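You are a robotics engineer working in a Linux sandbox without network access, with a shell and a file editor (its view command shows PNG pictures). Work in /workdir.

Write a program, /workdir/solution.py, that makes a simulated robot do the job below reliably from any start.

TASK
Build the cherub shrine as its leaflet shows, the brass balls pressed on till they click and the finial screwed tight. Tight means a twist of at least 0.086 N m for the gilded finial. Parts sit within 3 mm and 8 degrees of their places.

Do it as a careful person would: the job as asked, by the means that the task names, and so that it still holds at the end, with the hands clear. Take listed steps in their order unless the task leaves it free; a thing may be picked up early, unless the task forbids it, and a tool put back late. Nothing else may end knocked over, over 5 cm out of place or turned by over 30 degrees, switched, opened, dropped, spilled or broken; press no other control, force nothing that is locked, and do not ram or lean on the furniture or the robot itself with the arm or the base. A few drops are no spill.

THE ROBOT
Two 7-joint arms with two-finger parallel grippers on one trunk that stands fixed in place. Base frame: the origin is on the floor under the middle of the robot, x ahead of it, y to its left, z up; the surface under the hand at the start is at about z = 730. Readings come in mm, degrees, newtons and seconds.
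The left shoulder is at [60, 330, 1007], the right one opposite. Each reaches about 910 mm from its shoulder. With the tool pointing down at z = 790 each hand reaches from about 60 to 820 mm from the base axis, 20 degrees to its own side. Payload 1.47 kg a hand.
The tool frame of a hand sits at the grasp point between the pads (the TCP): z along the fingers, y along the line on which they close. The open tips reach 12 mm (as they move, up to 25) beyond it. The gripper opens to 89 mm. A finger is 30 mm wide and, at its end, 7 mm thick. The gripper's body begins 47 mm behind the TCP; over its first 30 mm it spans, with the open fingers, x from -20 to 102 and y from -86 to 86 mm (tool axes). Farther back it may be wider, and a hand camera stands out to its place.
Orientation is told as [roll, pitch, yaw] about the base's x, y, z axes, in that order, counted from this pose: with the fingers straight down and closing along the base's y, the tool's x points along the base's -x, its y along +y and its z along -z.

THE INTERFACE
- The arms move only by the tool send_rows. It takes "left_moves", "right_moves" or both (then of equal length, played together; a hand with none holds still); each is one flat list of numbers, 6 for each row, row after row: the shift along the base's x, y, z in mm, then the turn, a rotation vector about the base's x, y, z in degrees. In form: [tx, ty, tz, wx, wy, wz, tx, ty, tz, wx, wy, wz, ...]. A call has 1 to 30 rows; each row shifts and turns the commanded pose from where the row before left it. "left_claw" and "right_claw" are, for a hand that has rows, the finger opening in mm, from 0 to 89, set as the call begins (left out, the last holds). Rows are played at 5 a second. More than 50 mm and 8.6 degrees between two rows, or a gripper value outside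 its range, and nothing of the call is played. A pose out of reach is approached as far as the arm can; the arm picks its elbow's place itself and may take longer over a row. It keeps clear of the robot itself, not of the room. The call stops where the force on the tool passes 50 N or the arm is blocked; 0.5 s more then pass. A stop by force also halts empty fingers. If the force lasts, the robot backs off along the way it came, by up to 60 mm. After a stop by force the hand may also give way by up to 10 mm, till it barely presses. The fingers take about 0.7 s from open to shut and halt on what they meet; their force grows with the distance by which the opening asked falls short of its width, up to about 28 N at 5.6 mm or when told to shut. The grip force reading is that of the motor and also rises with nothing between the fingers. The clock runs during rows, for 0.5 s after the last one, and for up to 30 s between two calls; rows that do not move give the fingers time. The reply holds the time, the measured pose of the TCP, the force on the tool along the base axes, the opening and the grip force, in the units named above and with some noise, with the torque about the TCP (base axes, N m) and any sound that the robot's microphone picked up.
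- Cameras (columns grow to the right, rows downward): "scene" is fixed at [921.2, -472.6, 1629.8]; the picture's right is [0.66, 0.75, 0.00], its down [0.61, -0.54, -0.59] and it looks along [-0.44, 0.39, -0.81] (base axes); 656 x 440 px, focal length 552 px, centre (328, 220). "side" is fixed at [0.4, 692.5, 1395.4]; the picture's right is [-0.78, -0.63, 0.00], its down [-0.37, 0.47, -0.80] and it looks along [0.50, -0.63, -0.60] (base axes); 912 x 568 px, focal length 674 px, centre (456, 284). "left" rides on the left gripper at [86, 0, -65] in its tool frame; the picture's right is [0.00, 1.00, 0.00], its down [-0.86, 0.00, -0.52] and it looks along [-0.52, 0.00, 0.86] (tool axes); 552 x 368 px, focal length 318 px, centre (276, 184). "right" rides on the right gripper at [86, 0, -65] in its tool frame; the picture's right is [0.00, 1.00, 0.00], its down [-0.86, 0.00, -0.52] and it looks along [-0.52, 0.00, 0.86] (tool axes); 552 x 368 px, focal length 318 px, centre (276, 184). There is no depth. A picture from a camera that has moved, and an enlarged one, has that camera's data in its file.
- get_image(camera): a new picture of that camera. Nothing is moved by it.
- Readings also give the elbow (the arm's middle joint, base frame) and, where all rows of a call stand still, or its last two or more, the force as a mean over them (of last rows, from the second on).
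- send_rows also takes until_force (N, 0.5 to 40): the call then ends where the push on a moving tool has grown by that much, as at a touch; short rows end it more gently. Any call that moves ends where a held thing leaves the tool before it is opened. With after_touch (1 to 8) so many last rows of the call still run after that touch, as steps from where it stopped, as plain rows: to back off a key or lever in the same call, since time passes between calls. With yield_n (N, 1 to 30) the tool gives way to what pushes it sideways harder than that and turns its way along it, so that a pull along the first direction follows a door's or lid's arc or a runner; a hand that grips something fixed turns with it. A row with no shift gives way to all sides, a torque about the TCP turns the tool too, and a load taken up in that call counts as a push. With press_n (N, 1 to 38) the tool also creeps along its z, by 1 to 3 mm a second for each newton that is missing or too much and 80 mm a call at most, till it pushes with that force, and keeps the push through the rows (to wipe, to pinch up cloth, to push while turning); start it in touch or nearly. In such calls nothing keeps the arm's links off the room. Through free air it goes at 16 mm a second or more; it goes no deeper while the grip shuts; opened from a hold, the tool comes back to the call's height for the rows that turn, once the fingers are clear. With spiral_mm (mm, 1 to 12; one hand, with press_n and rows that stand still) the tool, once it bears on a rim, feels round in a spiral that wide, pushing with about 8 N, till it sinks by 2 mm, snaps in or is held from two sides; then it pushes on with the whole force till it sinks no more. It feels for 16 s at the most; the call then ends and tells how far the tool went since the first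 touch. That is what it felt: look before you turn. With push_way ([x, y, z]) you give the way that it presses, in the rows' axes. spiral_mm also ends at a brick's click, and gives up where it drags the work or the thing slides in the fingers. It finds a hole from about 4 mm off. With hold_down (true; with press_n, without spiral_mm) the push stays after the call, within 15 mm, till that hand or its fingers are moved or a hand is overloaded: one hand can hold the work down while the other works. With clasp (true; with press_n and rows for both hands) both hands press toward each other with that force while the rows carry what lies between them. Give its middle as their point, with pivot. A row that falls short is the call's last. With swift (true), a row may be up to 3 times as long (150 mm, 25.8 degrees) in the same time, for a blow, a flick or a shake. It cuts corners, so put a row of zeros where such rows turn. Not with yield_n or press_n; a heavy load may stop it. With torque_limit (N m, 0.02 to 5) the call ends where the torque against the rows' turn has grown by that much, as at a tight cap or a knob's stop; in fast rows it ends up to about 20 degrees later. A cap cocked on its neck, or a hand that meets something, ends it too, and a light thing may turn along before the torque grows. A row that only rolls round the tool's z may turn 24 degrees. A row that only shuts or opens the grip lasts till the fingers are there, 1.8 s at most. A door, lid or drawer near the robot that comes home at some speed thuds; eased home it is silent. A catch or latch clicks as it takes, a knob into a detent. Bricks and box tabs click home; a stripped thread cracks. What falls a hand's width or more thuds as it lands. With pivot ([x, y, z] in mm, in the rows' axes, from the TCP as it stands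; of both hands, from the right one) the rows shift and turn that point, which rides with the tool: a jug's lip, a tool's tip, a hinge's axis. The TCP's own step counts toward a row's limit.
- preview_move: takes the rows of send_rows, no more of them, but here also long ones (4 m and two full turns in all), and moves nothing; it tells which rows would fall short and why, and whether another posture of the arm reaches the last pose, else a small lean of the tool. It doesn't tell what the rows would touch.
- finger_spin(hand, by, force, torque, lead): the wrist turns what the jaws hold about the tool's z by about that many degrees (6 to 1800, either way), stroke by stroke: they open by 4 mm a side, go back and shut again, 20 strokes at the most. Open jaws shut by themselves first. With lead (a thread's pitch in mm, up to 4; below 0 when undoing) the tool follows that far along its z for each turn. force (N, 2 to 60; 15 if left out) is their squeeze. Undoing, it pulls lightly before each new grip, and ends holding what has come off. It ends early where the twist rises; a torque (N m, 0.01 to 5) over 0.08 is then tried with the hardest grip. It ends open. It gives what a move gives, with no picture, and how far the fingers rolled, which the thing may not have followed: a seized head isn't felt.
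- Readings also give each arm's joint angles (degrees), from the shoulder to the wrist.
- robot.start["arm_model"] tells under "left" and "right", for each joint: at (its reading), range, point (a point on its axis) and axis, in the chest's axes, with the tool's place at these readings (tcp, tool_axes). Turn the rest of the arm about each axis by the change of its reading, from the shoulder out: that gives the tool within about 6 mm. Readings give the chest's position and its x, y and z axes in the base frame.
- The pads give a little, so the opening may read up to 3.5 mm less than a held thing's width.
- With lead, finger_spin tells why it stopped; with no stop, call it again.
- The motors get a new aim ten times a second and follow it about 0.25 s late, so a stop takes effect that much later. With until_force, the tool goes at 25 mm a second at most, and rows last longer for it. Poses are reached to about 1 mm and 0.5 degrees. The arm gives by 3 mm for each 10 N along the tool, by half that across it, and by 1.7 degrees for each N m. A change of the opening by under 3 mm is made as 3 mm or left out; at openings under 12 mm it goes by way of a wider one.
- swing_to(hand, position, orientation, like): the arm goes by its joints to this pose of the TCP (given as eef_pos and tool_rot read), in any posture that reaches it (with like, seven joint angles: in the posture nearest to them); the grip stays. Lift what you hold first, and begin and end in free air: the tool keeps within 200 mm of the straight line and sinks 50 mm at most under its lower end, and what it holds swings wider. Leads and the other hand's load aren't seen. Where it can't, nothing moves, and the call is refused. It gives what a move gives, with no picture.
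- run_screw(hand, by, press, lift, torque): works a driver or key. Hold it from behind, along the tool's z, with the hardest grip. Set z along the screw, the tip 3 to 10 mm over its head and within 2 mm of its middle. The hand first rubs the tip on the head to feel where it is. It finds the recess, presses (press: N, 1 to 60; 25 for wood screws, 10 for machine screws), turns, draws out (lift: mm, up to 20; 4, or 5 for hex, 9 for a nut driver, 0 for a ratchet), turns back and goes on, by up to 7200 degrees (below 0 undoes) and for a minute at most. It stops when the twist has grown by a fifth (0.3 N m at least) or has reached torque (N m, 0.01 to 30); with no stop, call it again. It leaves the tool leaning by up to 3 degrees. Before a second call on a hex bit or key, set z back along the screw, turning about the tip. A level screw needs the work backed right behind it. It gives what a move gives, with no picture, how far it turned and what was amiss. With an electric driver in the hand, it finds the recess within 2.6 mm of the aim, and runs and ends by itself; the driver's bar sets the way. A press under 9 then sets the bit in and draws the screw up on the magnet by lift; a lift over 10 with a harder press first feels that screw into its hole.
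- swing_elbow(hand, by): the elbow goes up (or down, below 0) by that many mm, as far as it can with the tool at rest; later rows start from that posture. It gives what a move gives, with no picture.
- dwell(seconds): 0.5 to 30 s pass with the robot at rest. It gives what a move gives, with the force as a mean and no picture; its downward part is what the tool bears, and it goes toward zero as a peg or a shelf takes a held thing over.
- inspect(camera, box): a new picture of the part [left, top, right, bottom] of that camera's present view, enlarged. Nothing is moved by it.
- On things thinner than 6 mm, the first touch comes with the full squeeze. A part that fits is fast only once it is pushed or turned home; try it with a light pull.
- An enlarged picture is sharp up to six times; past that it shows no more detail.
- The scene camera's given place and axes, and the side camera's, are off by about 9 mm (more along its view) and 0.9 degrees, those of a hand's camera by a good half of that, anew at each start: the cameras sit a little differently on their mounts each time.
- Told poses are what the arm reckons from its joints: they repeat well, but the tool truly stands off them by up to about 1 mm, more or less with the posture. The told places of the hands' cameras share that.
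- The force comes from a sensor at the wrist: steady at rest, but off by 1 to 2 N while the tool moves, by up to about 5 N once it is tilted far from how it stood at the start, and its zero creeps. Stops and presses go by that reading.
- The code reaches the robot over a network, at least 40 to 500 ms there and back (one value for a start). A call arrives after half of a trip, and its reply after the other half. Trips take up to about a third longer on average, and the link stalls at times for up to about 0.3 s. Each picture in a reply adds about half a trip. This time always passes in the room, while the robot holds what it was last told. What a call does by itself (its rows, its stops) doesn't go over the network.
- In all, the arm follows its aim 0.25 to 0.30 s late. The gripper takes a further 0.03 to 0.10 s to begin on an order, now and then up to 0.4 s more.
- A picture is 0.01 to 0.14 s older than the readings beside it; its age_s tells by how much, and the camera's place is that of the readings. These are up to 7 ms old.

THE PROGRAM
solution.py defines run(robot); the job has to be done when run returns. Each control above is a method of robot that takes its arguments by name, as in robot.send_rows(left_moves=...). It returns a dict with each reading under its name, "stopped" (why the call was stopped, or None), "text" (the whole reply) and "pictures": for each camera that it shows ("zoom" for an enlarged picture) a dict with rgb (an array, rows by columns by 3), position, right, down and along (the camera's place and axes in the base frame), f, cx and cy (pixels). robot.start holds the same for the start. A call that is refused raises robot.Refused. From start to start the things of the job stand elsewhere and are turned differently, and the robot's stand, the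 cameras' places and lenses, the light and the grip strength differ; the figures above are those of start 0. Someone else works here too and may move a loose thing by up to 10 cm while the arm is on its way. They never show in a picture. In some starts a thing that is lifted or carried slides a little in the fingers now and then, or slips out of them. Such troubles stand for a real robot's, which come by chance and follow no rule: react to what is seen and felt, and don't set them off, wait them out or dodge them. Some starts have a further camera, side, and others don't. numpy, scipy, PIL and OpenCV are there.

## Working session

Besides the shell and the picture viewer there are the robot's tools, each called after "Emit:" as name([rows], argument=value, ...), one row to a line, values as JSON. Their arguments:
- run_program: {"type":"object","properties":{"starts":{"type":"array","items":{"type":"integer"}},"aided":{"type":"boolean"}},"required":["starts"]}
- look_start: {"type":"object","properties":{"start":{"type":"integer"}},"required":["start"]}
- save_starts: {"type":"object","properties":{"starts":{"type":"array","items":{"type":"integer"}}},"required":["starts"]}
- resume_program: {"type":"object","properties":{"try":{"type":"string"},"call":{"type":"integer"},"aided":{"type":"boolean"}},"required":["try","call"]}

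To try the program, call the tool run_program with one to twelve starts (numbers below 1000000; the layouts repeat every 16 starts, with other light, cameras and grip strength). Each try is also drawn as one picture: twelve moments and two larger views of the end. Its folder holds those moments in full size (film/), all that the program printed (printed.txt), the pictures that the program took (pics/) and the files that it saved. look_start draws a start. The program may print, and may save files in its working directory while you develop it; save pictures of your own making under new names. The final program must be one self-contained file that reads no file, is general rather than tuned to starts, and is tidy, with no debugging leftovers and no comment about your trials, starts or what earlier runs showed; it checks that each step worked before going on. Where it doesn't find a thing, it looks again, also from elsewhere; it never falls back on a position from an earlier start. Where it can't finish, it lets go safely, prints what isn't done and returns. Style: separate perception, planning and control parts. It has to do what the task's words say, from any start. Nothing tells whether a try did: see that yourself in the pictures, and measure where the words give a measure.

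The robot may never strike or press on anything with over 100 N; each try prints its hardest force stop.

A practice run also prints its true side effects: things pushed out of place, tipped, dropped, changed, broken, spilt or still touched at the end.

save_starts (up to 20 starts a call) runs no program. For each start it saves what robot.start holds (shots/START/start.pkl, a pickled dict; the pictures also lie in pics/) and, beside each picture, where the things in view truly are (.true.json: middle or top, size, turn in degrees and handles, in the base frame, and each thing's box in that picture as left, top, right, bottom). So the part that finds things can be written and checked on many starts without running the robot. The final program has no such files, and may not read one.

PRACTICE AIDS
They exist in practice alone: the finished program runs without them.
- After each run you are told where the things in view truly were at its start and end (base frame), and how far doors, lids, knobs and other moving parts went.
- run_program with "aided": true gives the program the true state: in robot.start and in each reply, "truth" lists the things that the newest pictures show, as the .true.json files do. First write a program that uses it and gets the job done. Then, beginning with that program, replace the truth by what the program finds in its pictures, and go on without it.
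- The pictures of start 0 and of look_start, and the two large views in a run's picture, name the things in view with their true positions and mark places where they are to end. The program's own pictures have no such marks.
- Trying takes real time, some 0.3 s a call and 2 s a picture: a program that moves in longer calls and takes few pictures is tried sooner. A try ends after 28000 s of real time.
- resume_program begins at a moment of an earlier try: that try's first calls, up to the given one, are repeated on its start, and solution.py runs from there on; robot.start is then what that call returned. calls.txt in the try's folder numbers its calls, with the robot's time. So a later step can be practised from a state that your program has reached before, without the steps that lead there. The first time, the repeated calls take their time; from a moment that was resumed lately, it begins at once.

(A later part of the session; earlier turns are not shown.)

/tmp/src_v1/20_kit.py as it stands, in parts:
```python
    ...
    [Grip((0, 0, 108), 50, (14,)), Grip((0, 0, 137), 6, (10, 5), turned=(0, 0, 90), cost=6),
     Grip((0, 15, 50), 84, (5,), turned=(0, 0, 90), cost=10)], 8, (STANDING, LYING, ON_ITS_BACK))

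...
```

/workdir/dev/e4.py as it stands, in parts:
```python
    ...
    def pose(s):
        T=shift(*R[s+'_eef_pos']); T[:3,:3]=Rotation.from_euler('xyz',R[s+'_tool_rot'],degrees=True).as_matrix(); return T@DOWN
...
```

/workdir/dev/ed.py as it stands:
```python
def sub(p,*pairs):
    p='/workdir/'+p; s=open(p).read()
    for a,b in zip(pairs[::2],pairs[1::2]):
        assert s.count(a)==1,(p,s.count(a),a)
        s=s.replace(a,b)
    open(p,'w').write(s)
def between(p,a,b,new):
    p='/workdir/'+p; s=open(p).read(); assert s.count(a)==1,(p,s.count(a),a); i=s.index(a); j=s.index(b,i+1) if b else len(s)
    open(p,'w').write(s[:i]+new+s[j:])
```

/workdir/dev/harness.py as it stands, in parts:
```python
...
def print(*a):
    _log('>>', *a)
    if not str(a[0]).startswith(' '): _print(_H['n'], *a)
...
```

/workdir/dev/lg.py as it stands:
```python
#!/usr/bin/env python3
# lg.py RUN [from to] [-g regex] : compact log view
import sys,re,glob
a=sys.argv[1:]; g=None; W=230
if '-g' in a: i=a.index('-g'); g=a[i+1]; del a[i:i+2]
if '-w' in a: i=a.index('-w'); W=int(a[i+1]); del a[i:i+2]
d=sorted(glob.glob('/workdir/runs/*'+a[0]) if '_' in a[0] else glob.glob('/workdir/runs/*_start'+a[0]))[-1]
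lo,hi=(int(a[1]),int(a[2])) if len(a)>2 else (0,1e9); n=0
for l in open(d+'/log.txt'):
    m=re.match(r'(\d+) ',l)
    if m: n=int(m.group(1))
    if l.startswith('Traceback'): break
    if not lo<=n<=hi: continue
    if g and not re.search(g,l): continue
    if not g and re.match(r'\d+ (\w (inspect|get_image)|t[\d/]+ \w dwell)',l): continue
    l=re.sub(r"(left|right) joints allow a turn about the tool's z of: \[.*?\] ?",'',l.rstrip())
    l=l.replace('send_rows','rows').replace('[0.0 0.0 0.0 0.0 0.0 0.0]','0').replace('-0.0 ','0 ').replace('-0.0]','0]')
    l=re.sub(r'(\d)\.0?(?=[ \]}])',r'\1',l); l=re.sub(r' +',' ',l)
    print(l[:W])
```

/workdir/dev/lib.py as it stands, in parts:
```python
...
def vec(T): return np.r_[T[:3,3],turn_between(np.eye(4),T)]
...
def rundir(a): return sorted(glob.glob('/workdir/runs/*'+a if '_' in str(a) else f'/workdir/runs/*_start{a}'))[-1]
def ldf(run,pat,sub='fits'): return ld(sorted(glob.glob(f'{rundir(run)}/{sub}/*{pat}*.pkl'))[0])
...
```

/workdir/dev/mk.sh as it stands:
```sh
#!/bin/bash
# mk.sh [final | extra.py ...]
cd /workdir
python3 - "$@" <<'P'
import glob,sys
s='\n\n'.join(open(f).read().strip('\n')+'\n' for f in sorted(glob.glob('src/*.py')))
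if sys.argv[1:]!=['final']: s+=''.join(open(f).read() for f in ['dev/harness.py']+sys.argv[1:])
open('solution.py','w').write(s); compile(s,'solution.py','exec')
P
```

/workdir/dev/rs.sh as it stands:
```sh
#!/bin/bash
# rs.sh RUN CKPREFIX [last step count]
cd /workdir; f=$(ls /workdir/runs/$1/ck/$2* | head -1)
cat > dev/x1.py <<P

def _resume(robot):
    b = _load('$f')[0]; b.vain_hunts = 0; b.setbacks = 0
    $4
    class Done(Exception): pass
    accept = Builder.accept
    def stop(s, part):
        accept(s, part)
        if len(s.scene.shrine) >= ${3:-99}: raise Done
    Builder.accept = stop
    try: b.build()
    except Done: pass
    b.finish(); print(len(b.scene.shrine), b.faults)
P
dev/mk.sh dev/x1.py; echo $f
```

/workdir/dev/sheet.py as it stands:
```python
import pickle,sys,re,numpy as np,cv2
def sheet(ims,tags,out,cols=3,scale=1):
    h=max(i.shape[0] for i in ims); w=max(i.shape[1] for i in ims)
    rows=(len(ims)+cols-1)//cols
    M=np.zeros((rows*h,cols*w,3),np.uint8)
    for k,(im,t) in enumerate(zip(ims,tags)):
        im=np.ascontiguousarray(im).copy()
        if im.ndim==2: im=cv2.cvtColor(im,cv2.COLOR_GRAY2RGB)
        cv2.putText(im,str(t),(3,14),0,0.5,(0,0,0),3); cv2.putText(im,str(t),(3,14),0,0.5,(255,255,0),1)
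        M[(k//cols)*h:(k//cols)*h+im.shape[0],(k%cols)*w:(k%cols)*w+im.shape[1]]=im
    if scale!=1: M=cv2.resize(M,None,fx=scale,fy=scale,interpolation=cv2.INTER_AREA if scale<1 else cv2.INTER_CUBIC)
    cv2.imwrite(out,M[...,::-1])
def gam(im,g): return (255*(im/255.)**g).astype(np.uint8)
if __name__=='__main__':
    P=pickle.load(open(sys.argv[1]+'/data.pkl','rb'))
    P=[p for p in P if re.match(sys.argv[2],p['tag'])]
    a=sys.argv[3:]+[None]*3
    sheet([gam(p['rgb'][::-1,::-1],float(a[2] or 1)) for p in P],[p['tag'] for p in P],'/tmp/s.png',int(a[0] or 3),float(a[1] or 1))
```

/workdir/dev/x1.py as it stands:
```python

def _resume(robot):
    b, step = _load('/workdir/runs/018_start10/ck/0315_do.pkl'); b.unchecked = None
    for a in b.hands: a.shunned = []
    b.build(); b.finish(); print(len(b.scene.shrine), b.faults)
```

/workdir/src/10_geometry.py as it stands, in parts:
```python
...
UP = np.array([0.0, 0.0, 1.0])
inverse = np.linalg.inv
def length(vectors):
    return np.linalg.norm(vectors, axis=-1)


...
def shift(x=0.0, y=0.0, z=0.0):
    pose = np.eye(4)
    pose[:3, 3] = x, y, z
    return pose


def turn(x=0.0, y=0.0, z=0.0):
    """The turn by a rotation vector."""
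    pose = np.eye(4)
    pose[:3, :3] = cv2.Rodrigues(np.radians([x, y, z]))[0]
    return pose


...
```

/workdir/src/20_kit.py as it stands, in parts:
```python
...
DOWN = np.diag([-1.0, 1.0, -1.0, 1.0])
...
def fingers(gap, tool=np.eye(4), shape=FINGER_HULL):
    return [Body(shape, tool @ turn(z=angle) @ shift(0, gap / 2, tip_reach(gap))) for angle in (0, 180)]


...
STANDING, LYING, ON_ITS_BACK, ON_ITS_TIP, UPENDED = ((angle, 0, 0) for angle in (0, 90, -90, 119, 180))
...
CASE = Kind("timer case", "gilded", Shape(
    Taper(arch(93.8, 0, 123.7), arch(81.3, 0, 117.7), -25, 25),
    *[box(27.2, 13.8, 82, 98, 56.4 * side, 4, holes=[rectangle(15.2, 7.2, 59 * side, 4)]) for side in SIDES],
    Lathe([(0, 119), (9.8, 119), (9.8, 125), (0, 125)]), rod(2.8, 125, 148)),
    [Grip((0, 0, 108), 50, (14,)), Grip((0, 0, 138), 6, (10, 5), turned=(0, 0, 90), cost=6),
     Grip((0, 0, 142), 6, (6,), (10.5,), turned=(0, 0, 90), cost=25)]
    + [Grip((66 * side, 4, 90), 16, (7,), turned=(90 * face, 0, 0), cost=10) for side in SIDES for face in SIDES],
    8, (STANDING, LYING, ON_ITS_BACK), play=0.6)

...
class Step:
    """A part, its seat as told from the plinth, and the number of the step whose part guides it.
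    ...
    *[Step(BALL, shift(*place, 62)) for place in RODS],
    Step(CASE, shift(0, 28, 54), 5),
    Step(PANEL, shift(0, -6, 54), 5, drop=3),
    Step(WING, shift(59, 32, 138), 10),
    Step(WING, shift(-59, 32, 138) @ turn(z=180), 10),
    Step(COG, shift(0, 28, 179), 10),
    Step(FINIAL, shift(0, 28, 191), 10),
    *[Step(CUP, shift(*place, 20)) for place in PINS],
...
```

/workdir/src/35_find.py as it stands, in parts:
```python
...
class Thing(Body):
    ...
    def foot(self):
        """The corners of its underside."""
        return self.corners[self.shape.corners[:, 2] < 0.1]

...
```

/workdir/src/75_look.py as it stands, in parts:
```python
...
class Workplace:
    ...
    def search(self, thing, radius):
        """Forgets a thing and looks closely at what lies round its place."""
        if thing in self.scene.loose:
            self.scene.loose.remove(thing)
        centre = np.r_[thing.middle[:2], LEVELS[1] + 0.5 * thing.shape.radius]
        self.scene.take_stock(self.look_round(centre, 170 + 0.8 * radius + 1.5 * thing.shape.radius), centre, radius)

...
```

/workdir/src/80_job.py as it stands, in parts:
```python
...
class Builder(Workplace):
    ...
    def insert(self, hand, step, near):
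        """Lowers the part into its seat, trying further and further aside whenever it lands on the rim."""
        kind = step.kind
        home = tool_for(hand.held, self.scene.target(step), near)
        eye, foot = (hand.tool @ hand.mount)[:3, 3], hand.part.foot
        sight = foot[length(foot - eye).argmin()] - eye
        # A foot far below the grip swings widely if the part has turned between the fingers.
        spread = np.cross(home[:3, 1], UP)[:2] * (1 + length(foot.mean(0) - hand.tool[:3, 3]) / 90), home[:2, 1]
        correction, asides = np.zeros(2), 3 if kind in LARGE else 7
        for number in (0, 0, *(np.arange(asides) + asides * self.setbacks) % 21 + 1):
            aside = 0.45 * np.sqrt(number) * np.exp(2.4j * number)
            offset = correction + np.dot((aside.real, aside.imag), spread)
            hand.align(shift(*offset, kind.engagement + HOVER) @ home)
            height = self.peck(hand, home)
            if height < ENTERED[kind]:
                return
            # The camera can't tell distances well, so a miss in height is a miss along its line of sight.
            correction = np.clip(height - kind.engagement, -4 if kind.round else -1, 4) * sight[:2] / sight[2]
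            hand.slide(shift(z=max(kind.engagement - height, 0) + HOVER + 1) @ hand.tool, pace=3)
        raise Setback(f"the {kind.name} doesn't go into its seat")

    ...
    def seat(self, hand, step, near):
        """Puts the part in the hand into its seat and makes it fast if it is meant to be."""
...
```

View /tmp/s.png

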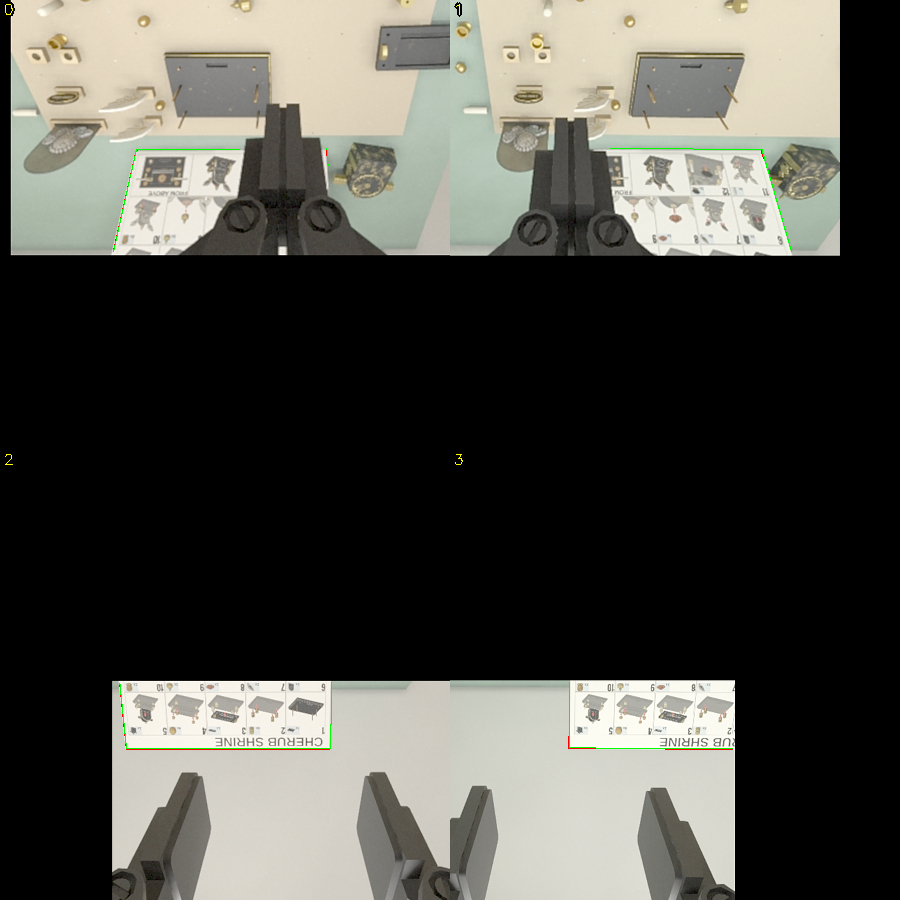

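```bash
cd /workdir; dev/rs.sh 023_start35 0322_do 11
```

```text
/workdir/runs/023_start35/ck/0322_do.pkl
```

Emit:
resume_program(try="023_start35", call=322)

```text
start 35: the program ran to its end; ended at 741 s after 146 calls; force stops 0; side effects: none; picture: runs/026_start35/film.png
truly, at the start (base frame, mm): black plinth middle [575.0, 50.0, 777.0], turned -90.0 degrees; turned leg middle [400.0, 467.0, 740.0], turned 177.0 degrees; turned leg middle [404.0, 361.0, 757.0], turned -43.0 degrees; turned leg middle [346.0, 110.0, 740.0], turned 89.0 degrees; turned leg middle [376.0, 201.0, 757.0], turned 137.0 degrees; black deck middle [495.0, 417.0, 757.0], turned -88.0 degrees; gilded timer case middle [815.0, 352.0, 755.0], turned 79.0 degrees; cherub panel middle [667.0, -250.0, 807.0], turned -90.0 degrees; resin wing middle [660.0, -122.0, 775.0], turned -90.0 degrees; candle cup middle [481.0, -220.0, 753.0], turned -33.0 degrees; little candle middle [416.0, -200.0, 766.0], turned 165.0 degrees; resin wing middle [590.0, -122.0, 775.0], turned -90.0 degrees; candle cup middle [466.0, -349.0, 742.0], turned 28.0 degrees; little candle middle [647.0, -354.0, 737.0], turned -180.0 degrees; halo cog middle [376.0, 281.0, 748.0], turned -108.0 degrees; oval medallion middle [590.0, -240.0, 764.0], turned -90.0 degrees
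truly, at the end (base frame, mm): black plinth middle [575.0, 50.0, 777.0], turned -90.0 degrees; turned leg middle [565.0, 120.0, 777.0], turned 49.0 degrees; turned leg middle [625.0, 120.0, 777.0], turned 153.0 degrees; turned leg middle [565.0, -20.0, 777.0], turned 61.0 degrees; turned leg middle [625.0, -20.0, 777.0], turned -59.0 degrees; black deck middle [594.0, 50.0, 807.0], turned -90.0 degrees; gilded timer case middle [602.0, 50.0, 870.0], turned -90.0 degrees; cherub panel middle [667.0, -250.0, 807.0], turned -90.0 degrees; resin wing middle [660.0, -122.0, 775.0], turned -90.0 degrees; candle cup middle [481.0, -220.0, 753.0], turned -33.0 degrees; little candle middle [416.0, -200.0, 766.0], turned 165.0 degrees; resin wing middle [590.0, -122.0, 775.0], turned -90.0 degrees; candle cup middle [466.0, -349.0, 742.0], turned 28.0 degrees; little candle middle [647.0, -354.0, 737.0], turned -180.0 degrees; halo cog middle [376.0, 281.0, 748.0], turned -108.0 degrees; oval medallion middle [590.0, -240.0, 764.0], turned -90.0 degrees
77 Step 10: the timer case doesn't go into its seat.
128 Step 10: the timer case doesn't go into its seat.
146 11 []
calls 146 robot s 741.1 real 314 cpu 9
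```

```bash
cd /workdir/dev; python3 lg.py 026_start35 -g 'FIT|>>|MOVE|CK' -w 170
```

```text
CK 0 do timer case
MOVE left timer case [814, 351, 755] up0 s0.58 -> [523 297 767] cost 102.9 w 6 lean 30 30.0
 FIT 0005_001_pick_case sup 0.54 ext 541 moved [ 0.16 0.23 -0.31 0.21 -1.13 0.02]
 FIT 0005_002_pick_case sup 0.07 ext 367 moved [-0.25 -1.19 -0.05 0.34 0.08 -0.25]
 FIT 0013_003_fit_held_case sup 0.48 ext 24 moved [ 0.43 0.11 0.2 -0.63 0.16 -0.4 ]
 FIT 0013_004_fit_held_case sup 0.47 ext 23 moved [ 0.02 0.27 0.67 -0.31 0.56 -0.4 ]
 FIT 0013_005_fit_held_case sup 0.50 ext 23 moved [-1.34 -0.01 1.86 -0.24 0.02 -0.1 ]
 FIT 0013_006_fit_held_case sup 0.49 ext 25 moved [-0.07 -0.09 -0.01 -0.09 -0.1 0.03]
CK 17 do timer case
MOVE left timer case [523, 297, 767] up0 s0.58 -> [523 297 816] cost 42.2 w 6 lean 53 38.0
 FIT 0021_007_pick_case sup 0.55 ext 676 moved [ 0.13 -0.84 0.16 -0.52 0.09 -0.14]
 FIT 0021_008_pick_case sup 0.09 ext 675 moved [ 0.33 5.14 -0.2 0.26 -0.37 -0.73]
 FIT 0029_009_fit_held_case sup 0.46 ext 634 moved [-0.63 -0.05 0.44 0.15 -0.73 -0.05]
 FIT 0029_010_fit_held_case sup 0.46 ext 636 moved [-0.65 -0.04 0.45 0.09 -0.75 -0.09]
 FIT 0029_011_fit_held_case sup 0.52 ext 633 moved [-0.69 0.01 0.1 0 -1.68 -0.13]
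 FIT 0029_012_fit_held_case sup 0.51 ext 640 moved [ 0.01 -0.05 0.03 -0.08 -0.08 -0.04]
CK 33 do timer case
MOVE left timer case [523, 297, 816] up1 s0.58 -> [602 50 870] cost 0 w 50 lean 0 0.0
 FIT 0038_013_pick_case sup 0.67 ext 642 moved [-0.04 0.18 -0.38 -0 0 0.24]
 FIT 0038_014_pick_case sup 0.28 ext 678 moved [ 0.34 -0.57 -0.02 -0 0 -1.67]
CK 42 seat timer case
 FIT 0046_015_follow_host_plinth sup 0.78 ext 535 moved [-0.41 0.37 -0 0 0 0.07]
 FIT 0046_016_follow_host_plinth sup 0.79 ext 535 moved [-0.98 0.37 -0 0 0 0.16]
 FIT 0047_017_fit_held_case sup 0.57 ext 480 moved [-0.36 0.35 -0.03 -0.35 -0.74 0.08]
 FIT 0047_018_fit_held_case sup 0.55 ext 501 moved [-0.24 0.35 -0.03 -0.38 -0.41 0.09]
 FIT 0047_019_fit_held_case sup 0.56 ext 501 moved [-0.08 0.34 -0.25 -0.36 -0.29 0.08]
 FIT 0047_020_fit_held_case sup 0.53 ext 517 moved [ 0.07 -0.02 -0.05 0.03 0.08 0.01]
 FIT 0048_021_follow_host_deck sup 0.66 ext 880 moved [ 0.31 -0.25 -0 0 -0 -0.11]
 FIT 0048_022_follow_host_deck sup 0.66 ext 880 moved [ 0.32 -0.26 -0 0 -0 -0.12]
 FIT 0053_023_fit_held_case sup 0.62 ext 335 moved [ 0.09 0.19 -0.01 -0.14 0.05 -0.15]
 FIT 0053_024_follow_host_deck sup 0.65 ext 1047 moved [ 0.06 -0.17 0 -0 -0 0.01]
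CK 53 insert timer case
>> peck timer case rim [-0.37 0.87 -8.13 -0.29 0.22 0.27]
>> peck timer case rim [-0.87 -0.13 -7.53 0.31 -0.28 -0.22]
>> peck timer case rim [-0.07 0.87 -7.63 0.11 -0.08 -0.13]
>> peck timer case rim [-0.47 -0.23 -7.53 0.21 -0.08 -0.13]
>> peck timer case rim [ 0.63 -1.53 -8.53 0.01 -0.18 -0.13]
>> Step 10: the timer case doesn't go into its seat.
CK 77 recover
CK 78 do timer case
CK 78 seat timer case
 FIT 0082_025_follow_host_plinth sup 0.80 ext 542 moved [-0.24 0.01 -0 0 0 0.04]
 FIT 0082_026_follow_host_plinth sup 0.80 ext 542 moved [-0.48 -0.02 -0 0 0 0.09]
 FIT 0083_027_fit_held_case sup 0.57 ext 478 moved [-0.07 -0.17 -0.02 0.09 -0.06 0.16]
 FIT 0083_028_fit_held_case sup 0.56 ext 490 moved [ 0.06 -0.18 -0.02 0.1 0.2 0.17]
 FIT 0083_029_fit_held_case sup 0.56 ext 482 moved [ 0.12 -0.18 -0.21 0.12 0.15 0.15]
 FIT 0083_030_fit_held_case sup 0.56 ext 484 moved [ 0.02 -0.02 -0.01 0.01 0.04 0.01]
 FIT 0084_031_follow_host_deck sup 0.64 ext 905 moved [ 0.17 -0.02 -0 0 -0 -0.11]
 FIT 0084_032_follow_host_deck sup 0.64 ext 904 moved [ 0.18 -0.01 -0 0 -0 -0.11]
 FIT 0089_033_fit_held_case sup 0.62 ext 335 moved [ 0.01 0.22 -0.01 -0.2 -0.04 -0.15]
 FIT 0089_034_follow_host_deck sup 0.62 ext 1083 moved [ 0.28 -0.29 0 -0 -0 0.04]
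CK 89 insert timer case
>> peck timer case rim [-0.12 0.39 -8.56 0.21 0.11 0.2 ]
>> peck timer case rim [-0.22 0.09 -7.36 0.01 -0.49 0.21]
>> peck timer case rim [-0.72 2.79 -8.06 0.01 -0.39 -0.39]
>> peck timer case rim [-0.42 -1.61 -8.36 -0.19 0.21 0.2 ]
>> peck timer case rim [ 0.78 0.69 -7.86 0.01 0.11 0.1 ]
>> Step 10: the timer case doesn't go into its seat.
CK 128 recover
CK 129 do timer case
CK 129 seat timer case
 FIT 0133_035_follow_host_plinth sup 0.78 ext 542 moved [ 0.13 -0.05 -0 0 0 -0.01]
 FIT 0133_036_follow_host_plinth sup 0.79 ext 542 moved [ 0.24 -0.04 -0 0 0 -0.04]
 FIT 0134_037_fit_held_case sup 0.57 ext 478 moved [ 0.1 -0.12 -0.02 0.08 0.22 0.11]
 FIT 0134_038_fit_held_case sup 0.57 ext 484 moved [ 0.17 -0.14 -0.03 0.11 0.36 0.12]
 FIT 0134_039_fit_held_case sup 0.57 ext 484 moved [ 0.26 -0.14 -0.19 0.11 0.43 0.11]
 FIT 0134_040_fit_held_case sup 0.54 ext 515 moved [ 0.05 -0.01 -0.07 0.03 0.16 0.01]
 FIT 0135_041_follow_host_deck sup 0.65 ext 891 moved [-0.61 0.45 -0 0 -0 0.16]
 FIT 0135_042_follow_host_deck sup 0.65 ext 891 moved [-0.64 0.47 -0 0 -0 0.16]
 FIT 0140_043_fit_held_case sup 0.61 ext 334 moved [ 0.17 0.19 0.02 -0.01 0.17 -0.19]
 FIT 0140_044_follow_host_deck sup 0.64 ext 1085 moved [ 0.31 -0.23 0 -0 -0 0.05]
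CK 140 insert timer case
>> peck timer case IN [-0.06 -0.45 0.64 0.01 -0.12 -0.01]
 FIT 0145_045_glance_at_case sup 0.64 ext 627 moved [-0.13 0.14 -0 -0 0 -0.28]
>> 11 []
```

```bash
cd /workdir/dev; for r in 023_start34 023_start38 023_start39 021_start10 022_start10; do echo $r; python3 lg.py $r -g 'peck timer|Step 10|MOVE.*timer' -w 170; done
```

```text
023_start34
MOVE left timer case [599, 205, 816] up1 s0.60 -> [ 502 -102 870] cost 0 w 50 lean 0 0.0
>> peck timer case IN [ 0.05 0.19 0.31 0.1 -0.05 0.07]
023_start38
MOVE left timer case [592, 182, 816] up1 s0.64 -> [554 -49 870] cost 0 w 50 lean 0 0.0
>> peck timer case rim [-0.57 0.61 -8.67 0.06 -0.03 -0.22]
>> peck timer case rim [-0.47 0.11 -8.67 0.06 -0.13 -0.22]
>> peck timer case rim [-0.07 -1.29 -7.87 -0.15 -0.43 0.18]
>> peck timer case IN [ 0.83 -0.49 0.33 0.06 0.17 0.18]
023_start39
MOVE left timer case [573, 282, 816] up1 s0.66 -> [499 -55 870] cost 0 w 50 lean 0 0.0
>> peck timer case rim [ 0.01 0.44 -8.73 -0.06 0.41 0.22]
>> peck timer case rim [-0.39 0.14 -8.73 -0.08 0.01 0.11]
>> peck timer case rim [-1.19 -0.76 -8.83 -0.08 0.01 0.11]
>> peck timer case rim [ 0.31 0.44 -7.53 -0.28 -0.08 0.11]
>> peck timer case rim [-1.59 1.84 -8.83 0.02 0.01 0.11]
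>> Step 10: the timer case doesn't go into its seat.
>> peck timer case rim [ 0.08 -0.51 -8.39 0.03 0.49 0.19]
>> peck timer case rim [-0.72 -0.01 -8.89 0.21 -0.21 -0.31]
>> peck timer case rim [-0.12 -1.51 -8.19 -0.39 -0.09 0.19]
>> peck timer case rim [-0.02 1.89 -8.39 0.21 -0.11 -0.11]
>> peck timer case rim [-1.52 -0.81 -8.59 0.21 -0.01 -0.11]
>> Step 10: the timer case doesn't go into its seat.
>> peck timer case IN [-0.3 0.07 0.35 0.01 -0.11 0.18]
021_start10
MOVE left timer case [579, 489, 755] up0 s0.60 -> [504 3 870] cost 32.1 w 6 lean 59 30.0
>> peck timer case rim [ 0.37 -0.69 -9.16 0.19 0.04 -0.35]
>> peck timer case rim [-1.03 -0.29 -9.06 -0.25 -0.35 0.2 ]
>> peck timer case rim [-1.93 0.51 -9.06 0.1 0.14 0.2 ]
>> peck timer case rim [-0.53 -0.79 -8.86 0.1 0.14 0.1 ]
>> peck timer case rim [ 0.87 0.71 -9.36 0.1 0.04 0.2 ]
>> Step 10: the timer case doesn't go into its seat.
>> peck timer case rim [-0.22 -0.18 -9.21 -0.14 -0.23 -0.05]
>> peck timer case rim [-0.72 -0.48 -9.11 0.13 0.07 0.01]
>> peck timer case rim [-3.52 -0.28 -8.81 0.13 0.07 0.01]
>> peck timer case rim [ 2.18 -0.58 -9.21 0.13 -0.03 0.01]
>> peck timer case rim [-1.62 0.22 -8.91 -0.22 0.27 0 ]
>> Step 10: the timer case doesn't go into its seat.
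>> peck timer case rim [ 0.18 0.18 -9.07 0.24 0.09 -0.04]
>> peck timer case rim [-0.12 -0.02 -9.17 0.15 -0.01 -0.09]
>> peck timer case rim [-2.72 -1.52 -8.87 0.15 0.09 -0.09]
>> peck timer case rim [ 2.48 0.38 -9.27 -0.11 -0.31 -0.14]
>> peck timer case rim [-4.92 0.98 -9.17 0.15 0.09 -0.09]
>> Step 10: the timer case doesn't go into its seat.
MOVE left timer case [413, 246, 816] up1 s0.68 -> [505 4 870] cost 0 w 50 lean 0 0.0
>> peck timer case rim [-0.21 -0.07 -8.64 -0.03 0.13 0.06]
>> peck timer case rim [ 0.09 0.43 -8.74 -0.03 0.03 0.06]
>> peck timer case rim [-1.41 -0.97 -8.84 -0.03 0.03 0.06]
>> peck timer case IN [ 0.99 -0.87 0.06 -0.13 -0.07 0.06]
022_start10
```

```bash
cd /workdir/dev; cat > pk.py <<'E'
# pk.py RUN kindregex : pecks' foot places (seat frame of the last round), tool poses from the log
from lib import *
import re
def pecks(run,pat):
    out=[];tool=None;ck=None
    for l in open(rundir(run)+'/log.txt'):
        m=re.search(r'-> \[(.*?)\] \[(.*?)\] F\[(.*?)\]',l)
        if m:
            p,r,F=[np.array(x.split(),float) for x in m.groups()]; tool=shift(*p)@turn(z=r[2])@turn(y=r[1])@turn(x=r[0])@DOWN
            t=re.search(r'T\[(.*?)\]',l); T=np.array(t.group(1).split(),float) if t else None; n=l.split()[0]
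        m=re.match(r'CK (\d+) insert',l)
        if m: ck=int(m.group(1))
        if l.startswith('>> peck') and re.search(pat,l): out.append((ck,n,tool,F,T,' IN ' in l))
    return out
if __name__=='__main__':
  for run in sys.argv[2:]:
    P=pecks(run,sys.argv[1]); print(run)
    for i,(ck,n,tool,F,T,ok) in enumerate(P):
        last=next((q[0] for q in P[i:] if q[5]),ck)
        b,h,st,near=ldf(run,'%04d_insert'%last,'ck')
        M=inverse(b.scene.seat(st).pose)@tool@h.held.pose
        R=b.scene.seat(st).pose[:3,:3]
        print(ck,n,'IN ' if ok else 'rim',vec(M)[:3],vec(M)[3:] if not st.kind.round else '','F',F@R,'T',T@R if T is not None else '')
E
python3 pk.py timer 026_start35 023_start38 023_start39 023_start34
```

```text
026_start35
53 60 rim [0.76 0.71 8.16] [ 0.18 -0.01 -0.39] F [ 0.3 -0.5  0.1] T [0.07 0.08 0.01]
53 63 rim [0.98 0.2  7.58] [-0.32 -0.61  0.11] F [ 0.3 -0.4  0.4] T [0.04 0.01 0.02]
53 69 rim [ 1.57 -0.2   7.67] [-0.12 -0.41  0.01] F [-0.  -0.5 -0.1] T [ 0.04 -0.06  0.01]
53 72 rim [0.68 0.21 7.57] [-0.12 -0.51  0.01] F [-0.2 -0.4  0.3] T [ 0.04 -0.06  0.02]
53 76 rim [-1.03 -1.09  8.57] [-0.22 -0.31  0.01] F [ 0.4 -0.6  0.6] T [0.04 0.11 0.02]
89 98 rim [1.78 0.41 8.57] [ 0.17 -0.61 -0.29] F [-0.1 -0.9  0.6] T [0.15 0.04 0.01]
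89 108 rim [ 1.07 -0.71  7.37] [-0.42 -0.4  -0.29] F [-0.1 -0.3  0.3] T [ 0.01 -0.06  0.01]
89 118 rim [ 3.78 -0.    8.07] [-0.32 -0.41  0.31] F [-0.2 -0.4  0.2] T [ 0.12 -0.06  0.02]
89 121 rim [-1.03  0.92  8.36] [ 0.28 -0.21 -0.29] F [ 0.1 -0.4  0.3] T [0.06 0.07 0.01]
89 127 rim [ 1.67 -0.49  7.87] [ 0.18 -0.41 -0.19] F [-0.  -0.2  0.1] T [ 0.02 -0.04  0.01]
140 142 IN  [-0.44 -0.19 -0.64] [-0.12 -0.01  0.01] F [ 0.3 -0.4  0.8] T 
023_start38
307 315 rim [0.72 0.52 8.67] [-0.03 -0.06  0.22] F [ 0.01 -0.4  -0.4 ] T [ 0.1  -0.05 -0.01]
307 320 rim [0.22 0.2  8.67] [-0.13 -0.06  0.22] F [ 0.21 -0.4  -0.8 ] T [ 0.11 -0.03 -0.01]
307 330 rim [-1.58 -0.84  7.88] [-0.43  0.14 -0.18] F [ 0.4  -0.19 -0.5 ] T [ 0.05  0.12 -0.01]
307 333 IN  [-0.36 -0.5  -0.33] [ 0.17 -0.06 -0.18] F [ 0.01 -0.3   0.4 ] T [ 0.03 -0.04 -0.01]
023_start39
873 876 rim [-1.03  0.9   8.85] [ 0.49  0.69 -0.18] F [0.08 0.6  0.7 ] T [-0.02 -0.08 -0.03]
873 880 rim [-1.35  0.47  8.85] [ 0.09  0.69 -0.08] F [-0.11  0.3   0.4 ] T [-0.05 -0.02 -0.03]
873 886 rim [-2.28  1.24  8.95] [ 0.09  0.69 -0.08] F [-0.41  0.28  0.2 ] T [-0.06 -0.06 -0.03]
873 891 rim [-1.42 -0.42  7.66] [-0.02  0.89 -0.07] F [0.28 0.51 0.5 ] T [-0.08  0.07 -0.02]
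873 895 rim [0.51 1.74 8.95] [ 0.09  0.59 -0.08] F [-0.22  0.49  0.3 ] T [-0.04 -0.1  -0.03]
908 917 rim [-1.02  0.86  8.45] [ 0.49  0.19 -0.18] F [-0.02  0.5   0.4 ] T [-0.04 -0.07 -0.03]
908 921 rim [-0.13  0.27  8.95] [-0.21 -0.01  0.32] F [-0.53  0.68  0.5 ] T [-0.06 -0.11 -0.03]
908 924 rim [-2.83 -0.2   8.25] [-0.11  0.59 -0.17] F [-0.22  0.39  0.8 ] T [-0.08  0.03 -0.03]
908 929 rim [ 1.79 -0.16  8.45] [-0.11 -0.01  0.12] F [-0.53  0.78  0.6 ] T [-0.15 -0.12 -0.03]
908 935 rim [-0.97  1.44  8.65] [-0.01 -0.01  0.12] F [-0.13  0.8   0.4 ] T [-0.08 -0.07 -0.03]
948 950 IN  [ 0.08  0.07 -0.35] [-0.11 -0.01 -0.18] F [-0.63  0.68  1.9 ] T 
023_start34
317 319 IN  [ 0.4  -0.15 -0.31] [-0.05 -0.1  -0.07] F [0.4 0.5 1.1] T 
```

```bash
cd /workdir/dev; for r in 023_start34 023_start35 023_start38 023_start39; do grep '>> peck' ../runs/$r/log.txt | sed 's/>> peck //; s/ \[.*//' | awk '{k=$(NF-1); n++; if($NF=="IN"){printf "%s:%d ",k,n; n=0}} END{print ""}'; done; python3 pk.py 'panel|wing|medal' 023_start38 023_start39 023_start34 | cut -c1-62
```

```text
leg:1 leg:1 leg:1 leg:1 deck:1 ball:1 ball:1 ball:1 ball:1 case:1 panel:1 wing:1 wing:1 cog:1 finial:1 cup:1 cup:1 candle:1 candle:1 medallion:1 
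leg:1 leg:1 leg:1 leg:1 deck:1 ball:1 ball:1 ball:1 ball:1 
leg:1 leg:1 leg:1 leg:1 deck:1 ball:1 ball:1 ball:1 ball:1 case:4 panel:1 wing:1 wing:1 cog:1 finial:1 cup:1 cup:1 candle:1 candle:1 medallion:1 
leg:1 leg:1 leg:1 leg:28 deck:1 ball:1 ball:1 ball:1 ball:1 case:11 panel:1 wing:1 wing:1 cog:1 finial:1 cup:1 cup:1 candle:1 candle:1 medallion:1 
023_start38
355 364 IN  [ 0.16 -0.97  5.25] [-0.3  -0.12 -0.31] F [-0.2  0
385 387 IN  [0.06 0.45 0.02] [-0.23  0.29  0.32] F [-0.2 -0.1 
408 417 IN  [ 0.59  0.29 -0.27] [-0.16  0.   -0.31] F [0.3 0. 
629 638 IN  [ 0.26 -0.08 -0.15] [-0.08  0.02  0.11] F [-0.18 -
023_start39
972 976 IN  [-0.15 -0.36  1.69] [-0.26 -0.23 -0.23] F [ 0.21 -
997 999 IN  [-0.31  0.52  0.46] [-0.26  0.14 -0.15] F [ 0.3  -
1020 1023 IN  [ 0.26 -0.39 -0.13] [-0.16 -0.2   0.32] F [-0.2 
1340 1343 IN  [ 0.21  0.17 -0.42] [-0.02 -0.14 -0.17] F [-0.64
023_start34
341 343 IN  [0.52 0.83 4.43] [ 0.07 -0.04 -0.05] F [0.2 0.  0.
364 367 IN  [0.07 0.6  0.63] [-0.19  0.04 -0.08] F [ 0.1 -0.1 
387 392 IN  [ 0.31 -0.42 -0.19] [-0.07  0.13  0.03] F [-0.3  0
593 600 IN  [-0.29  0.29 -0.36] [ 0.01 -0.04  0.05] F [-0.1  0
```

```bash
cd /workdir/dev; cat > /tmp/x.py <<'E'
from ed import *
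sub('src/20_kit.py',
"Step(CASE, shift(0, 28, 54), 5)","Step(CASE, shift(0, 27.7, 54), 5)",
"shift(59, 32, 138)","shift(59, 31.7, 138)","shift(-59, 32, 138)","shift(-59, 31.7, 138)",
"shift(0, 28, 179)","shift(0, 27.7, 179)","shift(0, 28, 191)","shift(0, 27.7, 191)",
"8, (STANDING, LYING, ON_ITS_BACK), play=0.6)","8, (STANDING, LYING, ON_ITS_BACK))")
sub('src/80_job.py',
"""        # A foot far below the grip swings widely if the part has turned between the fingers.
        spread = np.cross(home[:3, 1], UP)[:2] * (1 + length(foot.mean(0) - hand.tool[:3, 3]) / 90), home[:2, 1]
""","""        # A thin part may have turned between the fingers unseen, which swings its foot widely.
        swing = length(foot.mean(0) - hand.tool[:3, 3]) / 90 if hand.gap < 10 else 0
        spread = np.cross(home[:3, 1], UP)[:2] * (1 + swing), home[:2, 1]
""")
E
python3 - < /tmp/x.py; python3 lg.py 023_start34 172 200 -w 190; grep -h -E "snap|pop|finger_spin|crack|thud" ../runs/023_start3[489]/log.txt | cut -c1-20,130-330
```

```text
172 t295/366 r rows {moves: 2x0 claw: 89} -> [494 -82.6 811.1] [-0.6 8.4 -90.3] F[0.2 -0.2 0] g88.7
173 t297/368 r rows {moves: 6x[0.7 -10.2 69.2 0 0 0]} -> [494.9 -93.5 880.9] [-0.5 8.4 -90.4] F[0.2 0 -0.1] g88.7
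 FIT 0174_055_glance_at_deck sup 0.60 ext 1105 moved [ 0.17 -0.28 0 -0 0 0.16]
CK 174 do ball
MOVE left ball [355, -207, 751] up1 s0.77 -> [524 -31 813] cost 0 w 19 lean 0 0.0
175 t300/372 r swing_to -> [284.5 -425.1 1130.3] [0.1 0.2 179.9] F[-0.1 0 0.2] g88.7
176 t304/374 l swing_to -> [412.1 -150 868.8] [0.1 0 120] F[0.2 -0.1 0] g31.5
177 t305/375 l swing_to -> [354.4 -206.9 839] [0.1 -0.1 119.9] F[0.2 -0.2 0.2] g31.5
 FIT 0179_056_pick_ball sup 0.75 ext 70 moved [ 0.01 -0.74 0.16 -0 -0 -0.5 ]
 FIT 0179_057_pick_ball sup 0.27 ext 129 moved [ 0.64 -1.1 -0.48 0 0 -1.66]
180 t309/378 l rows {moves: 2x[-0.2 -1.3 -20.7 0 -0.1 0]} -> [354.3 -207.7 818.3] [0.1 -0.1 120] F[0.5 -0.1 0.2] g31.5
181 t313/382 l rows {until_force: 6 moves: 14x[0.4 0 -49.6 0 -0.1 0]} -> [355.4 -208.3 769.3] [0.1 0 120] F[0.3 0.1 0.2] g31.5
182 t315/383 l rows {moves: 2x0 claw: 0} -> [354.9 -208.4 769.1] [-0.4 0 120] F[0.2 -0.1 0] g0.0
>> Step 6: the fingers missed the ball.
CK 182 recover
183 t316/384 l rows {moves: 2x0 claw: 8} -> [354.9 -208.4 769.1] [-0.4 0 120] F[0.1 -0.3 0.1] g8.0
184 t319/386 l rows {moves: 6x[-0.4 -0.2 70 0 0 0]} -> [354.1 -208.2 838.7] [-0.4 0 120] F[0.1 0 0.2] g8.0
185 t321/387 l swing_to -> [334.7 -172.4 972.5] [-0.1 31.1 120.1] F[0 -0.5 0.5] g8.0
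188 t324/390 l swing_to -> [449.1 -172.5 952.8] [26.2 13.4 130.4] F[0.2 -0.6 -0.3] g8.0
191 t328/394 l swing_to -> [259.9 -171.8 953.1] [-26.6 13.7 49.8] F[0.2 -0.4 0.5] g8.0
CK 193 stock
 FIT 0193_058_is_gone_wing sup 0.65 ext 794 moved [ 0.38 -0.37 -0.15 0.12 -0.42 0.13]
 FIT 0193_059_is_gone_candle sup 0.46 ext 60 moved [ 0.99 1.2 -0.01 0 0 -0.35]
 FIT 0193_060_is_gone_ball sup 0.80 ext 191 moved [-0.17 0.08 0.07 -0 -0 -1.49]
STOCK 0.7s {} plinth [474, -101, 777] up1 s0.70; wing [489, -271, 774] up1 s0.63; candle [339, -101, 769] up1 s0.40; ball [335, -164, 752] up1 s0.79; ball [358, -265, 751] up1 s0.84
CK 193 do ball
MOVE left ball [335, -164, 752] up1 s0.79 -> [524 -31 813] cost 0 w 19 lean 0 0.0
194 t334/400 l swing_to -> [335.3 -164.6 839.1] [0.1 -0.3 105] F[0.1 -0.4 0] g8.0
196 t337/402 l rows {moves: 2x0 claw: 30} -> [334.7 -164.4 839] [0.1 -0.2 104.8] F[0 0 -0.1] g30.0
 FIT 0197_061_pick_ball sup 0.76 ext 76 moved [ 0.33 -0.72 0.01 -0 0 -0.16]
 FIT 0197_062_pick_ball sup 0.26 ext 127 moved [ 0.61 -1.22 -0.47 0 0 -0.5 ]
198 t339/403 l rows {moves: 2x[0.2 -0.3 -20.4 -0.2 -0.1 0.2]} -> [334.8 -164.6 818.3] [0 0.2 105.1] F[0.2 -0.1 0.1] g30.0
199 t343/406 l rows {until_force: 6 moves: 14x[0.1 -0.1 -49.7 0.2 0 -0.1]} -> [334.8 -164.4 769] [0 0.2 105.1] F[0.4 -0.2 0] g30.0
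200 t345/410 l rows {moves: 2x0 claw: 0} -> [335 -164.5 769.3] [0 0.2 105.1] F[0.5 -0.1 0.1] g18.8
217 t372/462 l send_[0.1 2.0 150.1] F[-3.0 1.9 25.7] g0.0 T[0.18 0.1 0.02] heard: snap
242 t416/537 l send_ [0.5 -1.3 -149.9] F[-2.5 2.2 25.3] g0.0 T[0.17 0.12 0.01] heard: snap
268 t464/613 r send_[-0.1 -0.6 -164.5] F[-2.2 -0.9 26.1] g0.0 T[-0.08 0.06 0.0] heard: snap
295 t514/694 r send_ [0.0 -3.8 135.1] F[-3.9 -0.5 26.4] g0.0 T[0.01 0.14 0.0] heard: snap
470 t883/1320 l fingers rolled: 940.0 strokes: 6
471 t946/1509 l fingrs rolled: 910.0 strokes: 6
472 t980/1626 l fing04 0.01] fingers rolled: 284.0 strokes: 4 stopped: the twist at the wrist rose to the torque asked for
209 t329/431 l send_-0.2 -0.9 150.0] F[-2.0 1.0 25.1] g0.0 T[0.01 0.04 0.0] heard: snap
234 t371/514 l send_ [-0.3 -1.8 15.0] F[-4.4 3.4 26.1] g0.0 T[0.14 0.07 0.0] heard: snap
260 t417/597 l send_0.2 -1.3 15.0] F[-2.1 2.4 25.5] g0.0 T[0.11 0.0 -0.03] heard: snap
285 t460/670 r send_ [-0.8 -0.5 149.6] F[-1.3 -0.8 25.4] g0.0 T[-0.03 0.07 0.01] heard: snap
483 t834/1337 l fings rolled: 920.0 strokes: 6
484 t896/1535 l fings rolled: 910.0 strokes: 6
485 t931/1660 l fing0.14 0.01] fingers rolled: 309.0 strokes: 4 stopped: the twist at the wrist rose to the torque asked for
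777 t1136/1376 l sen [-0.3 -3.9 150.0] F[-0.4 1.4 24.9] g0.0 T[0.08 0.1 -0.04] heard: snap
802 t1177/1452 l sen0] [-0.2 -2.0 15.0] F[-1.6 2.0 25.3] g0.0 T[0.09 0.14 -0.02] heard: snap
826 t1219/1526 r sen [-0.3 -0.7 -165.2] F[-1.6 -1.3 24.7] g0.0 T[-0.12 0.03 0.01] heard: snap
853 t1264/1615 l sen0] [-0.1 4.1 150.0] F[-2.5 3.5 26.4] g0.0 T[0.08 0.13 -0.04] heard: snap
1185 t1816/2513 l fi rolled: 920.0 strokes: 6
1186 t1878/2723 l fi rolled: 910.0 strokes: 6
1187 t1913/2846 l fi.06 -0.06] fingers rolled: 309.0 strokes: 4 stopped: the twist at the wrist rose to the torque asked for
```

```bash
cd /workdir; dev/mk.sh; tar czf bak/src_027.tgz src; df -h /workdir | tail -1; du -sh runs
```

```text
/dev/vda        252G   16G   66G  19% /
14G	runs
```

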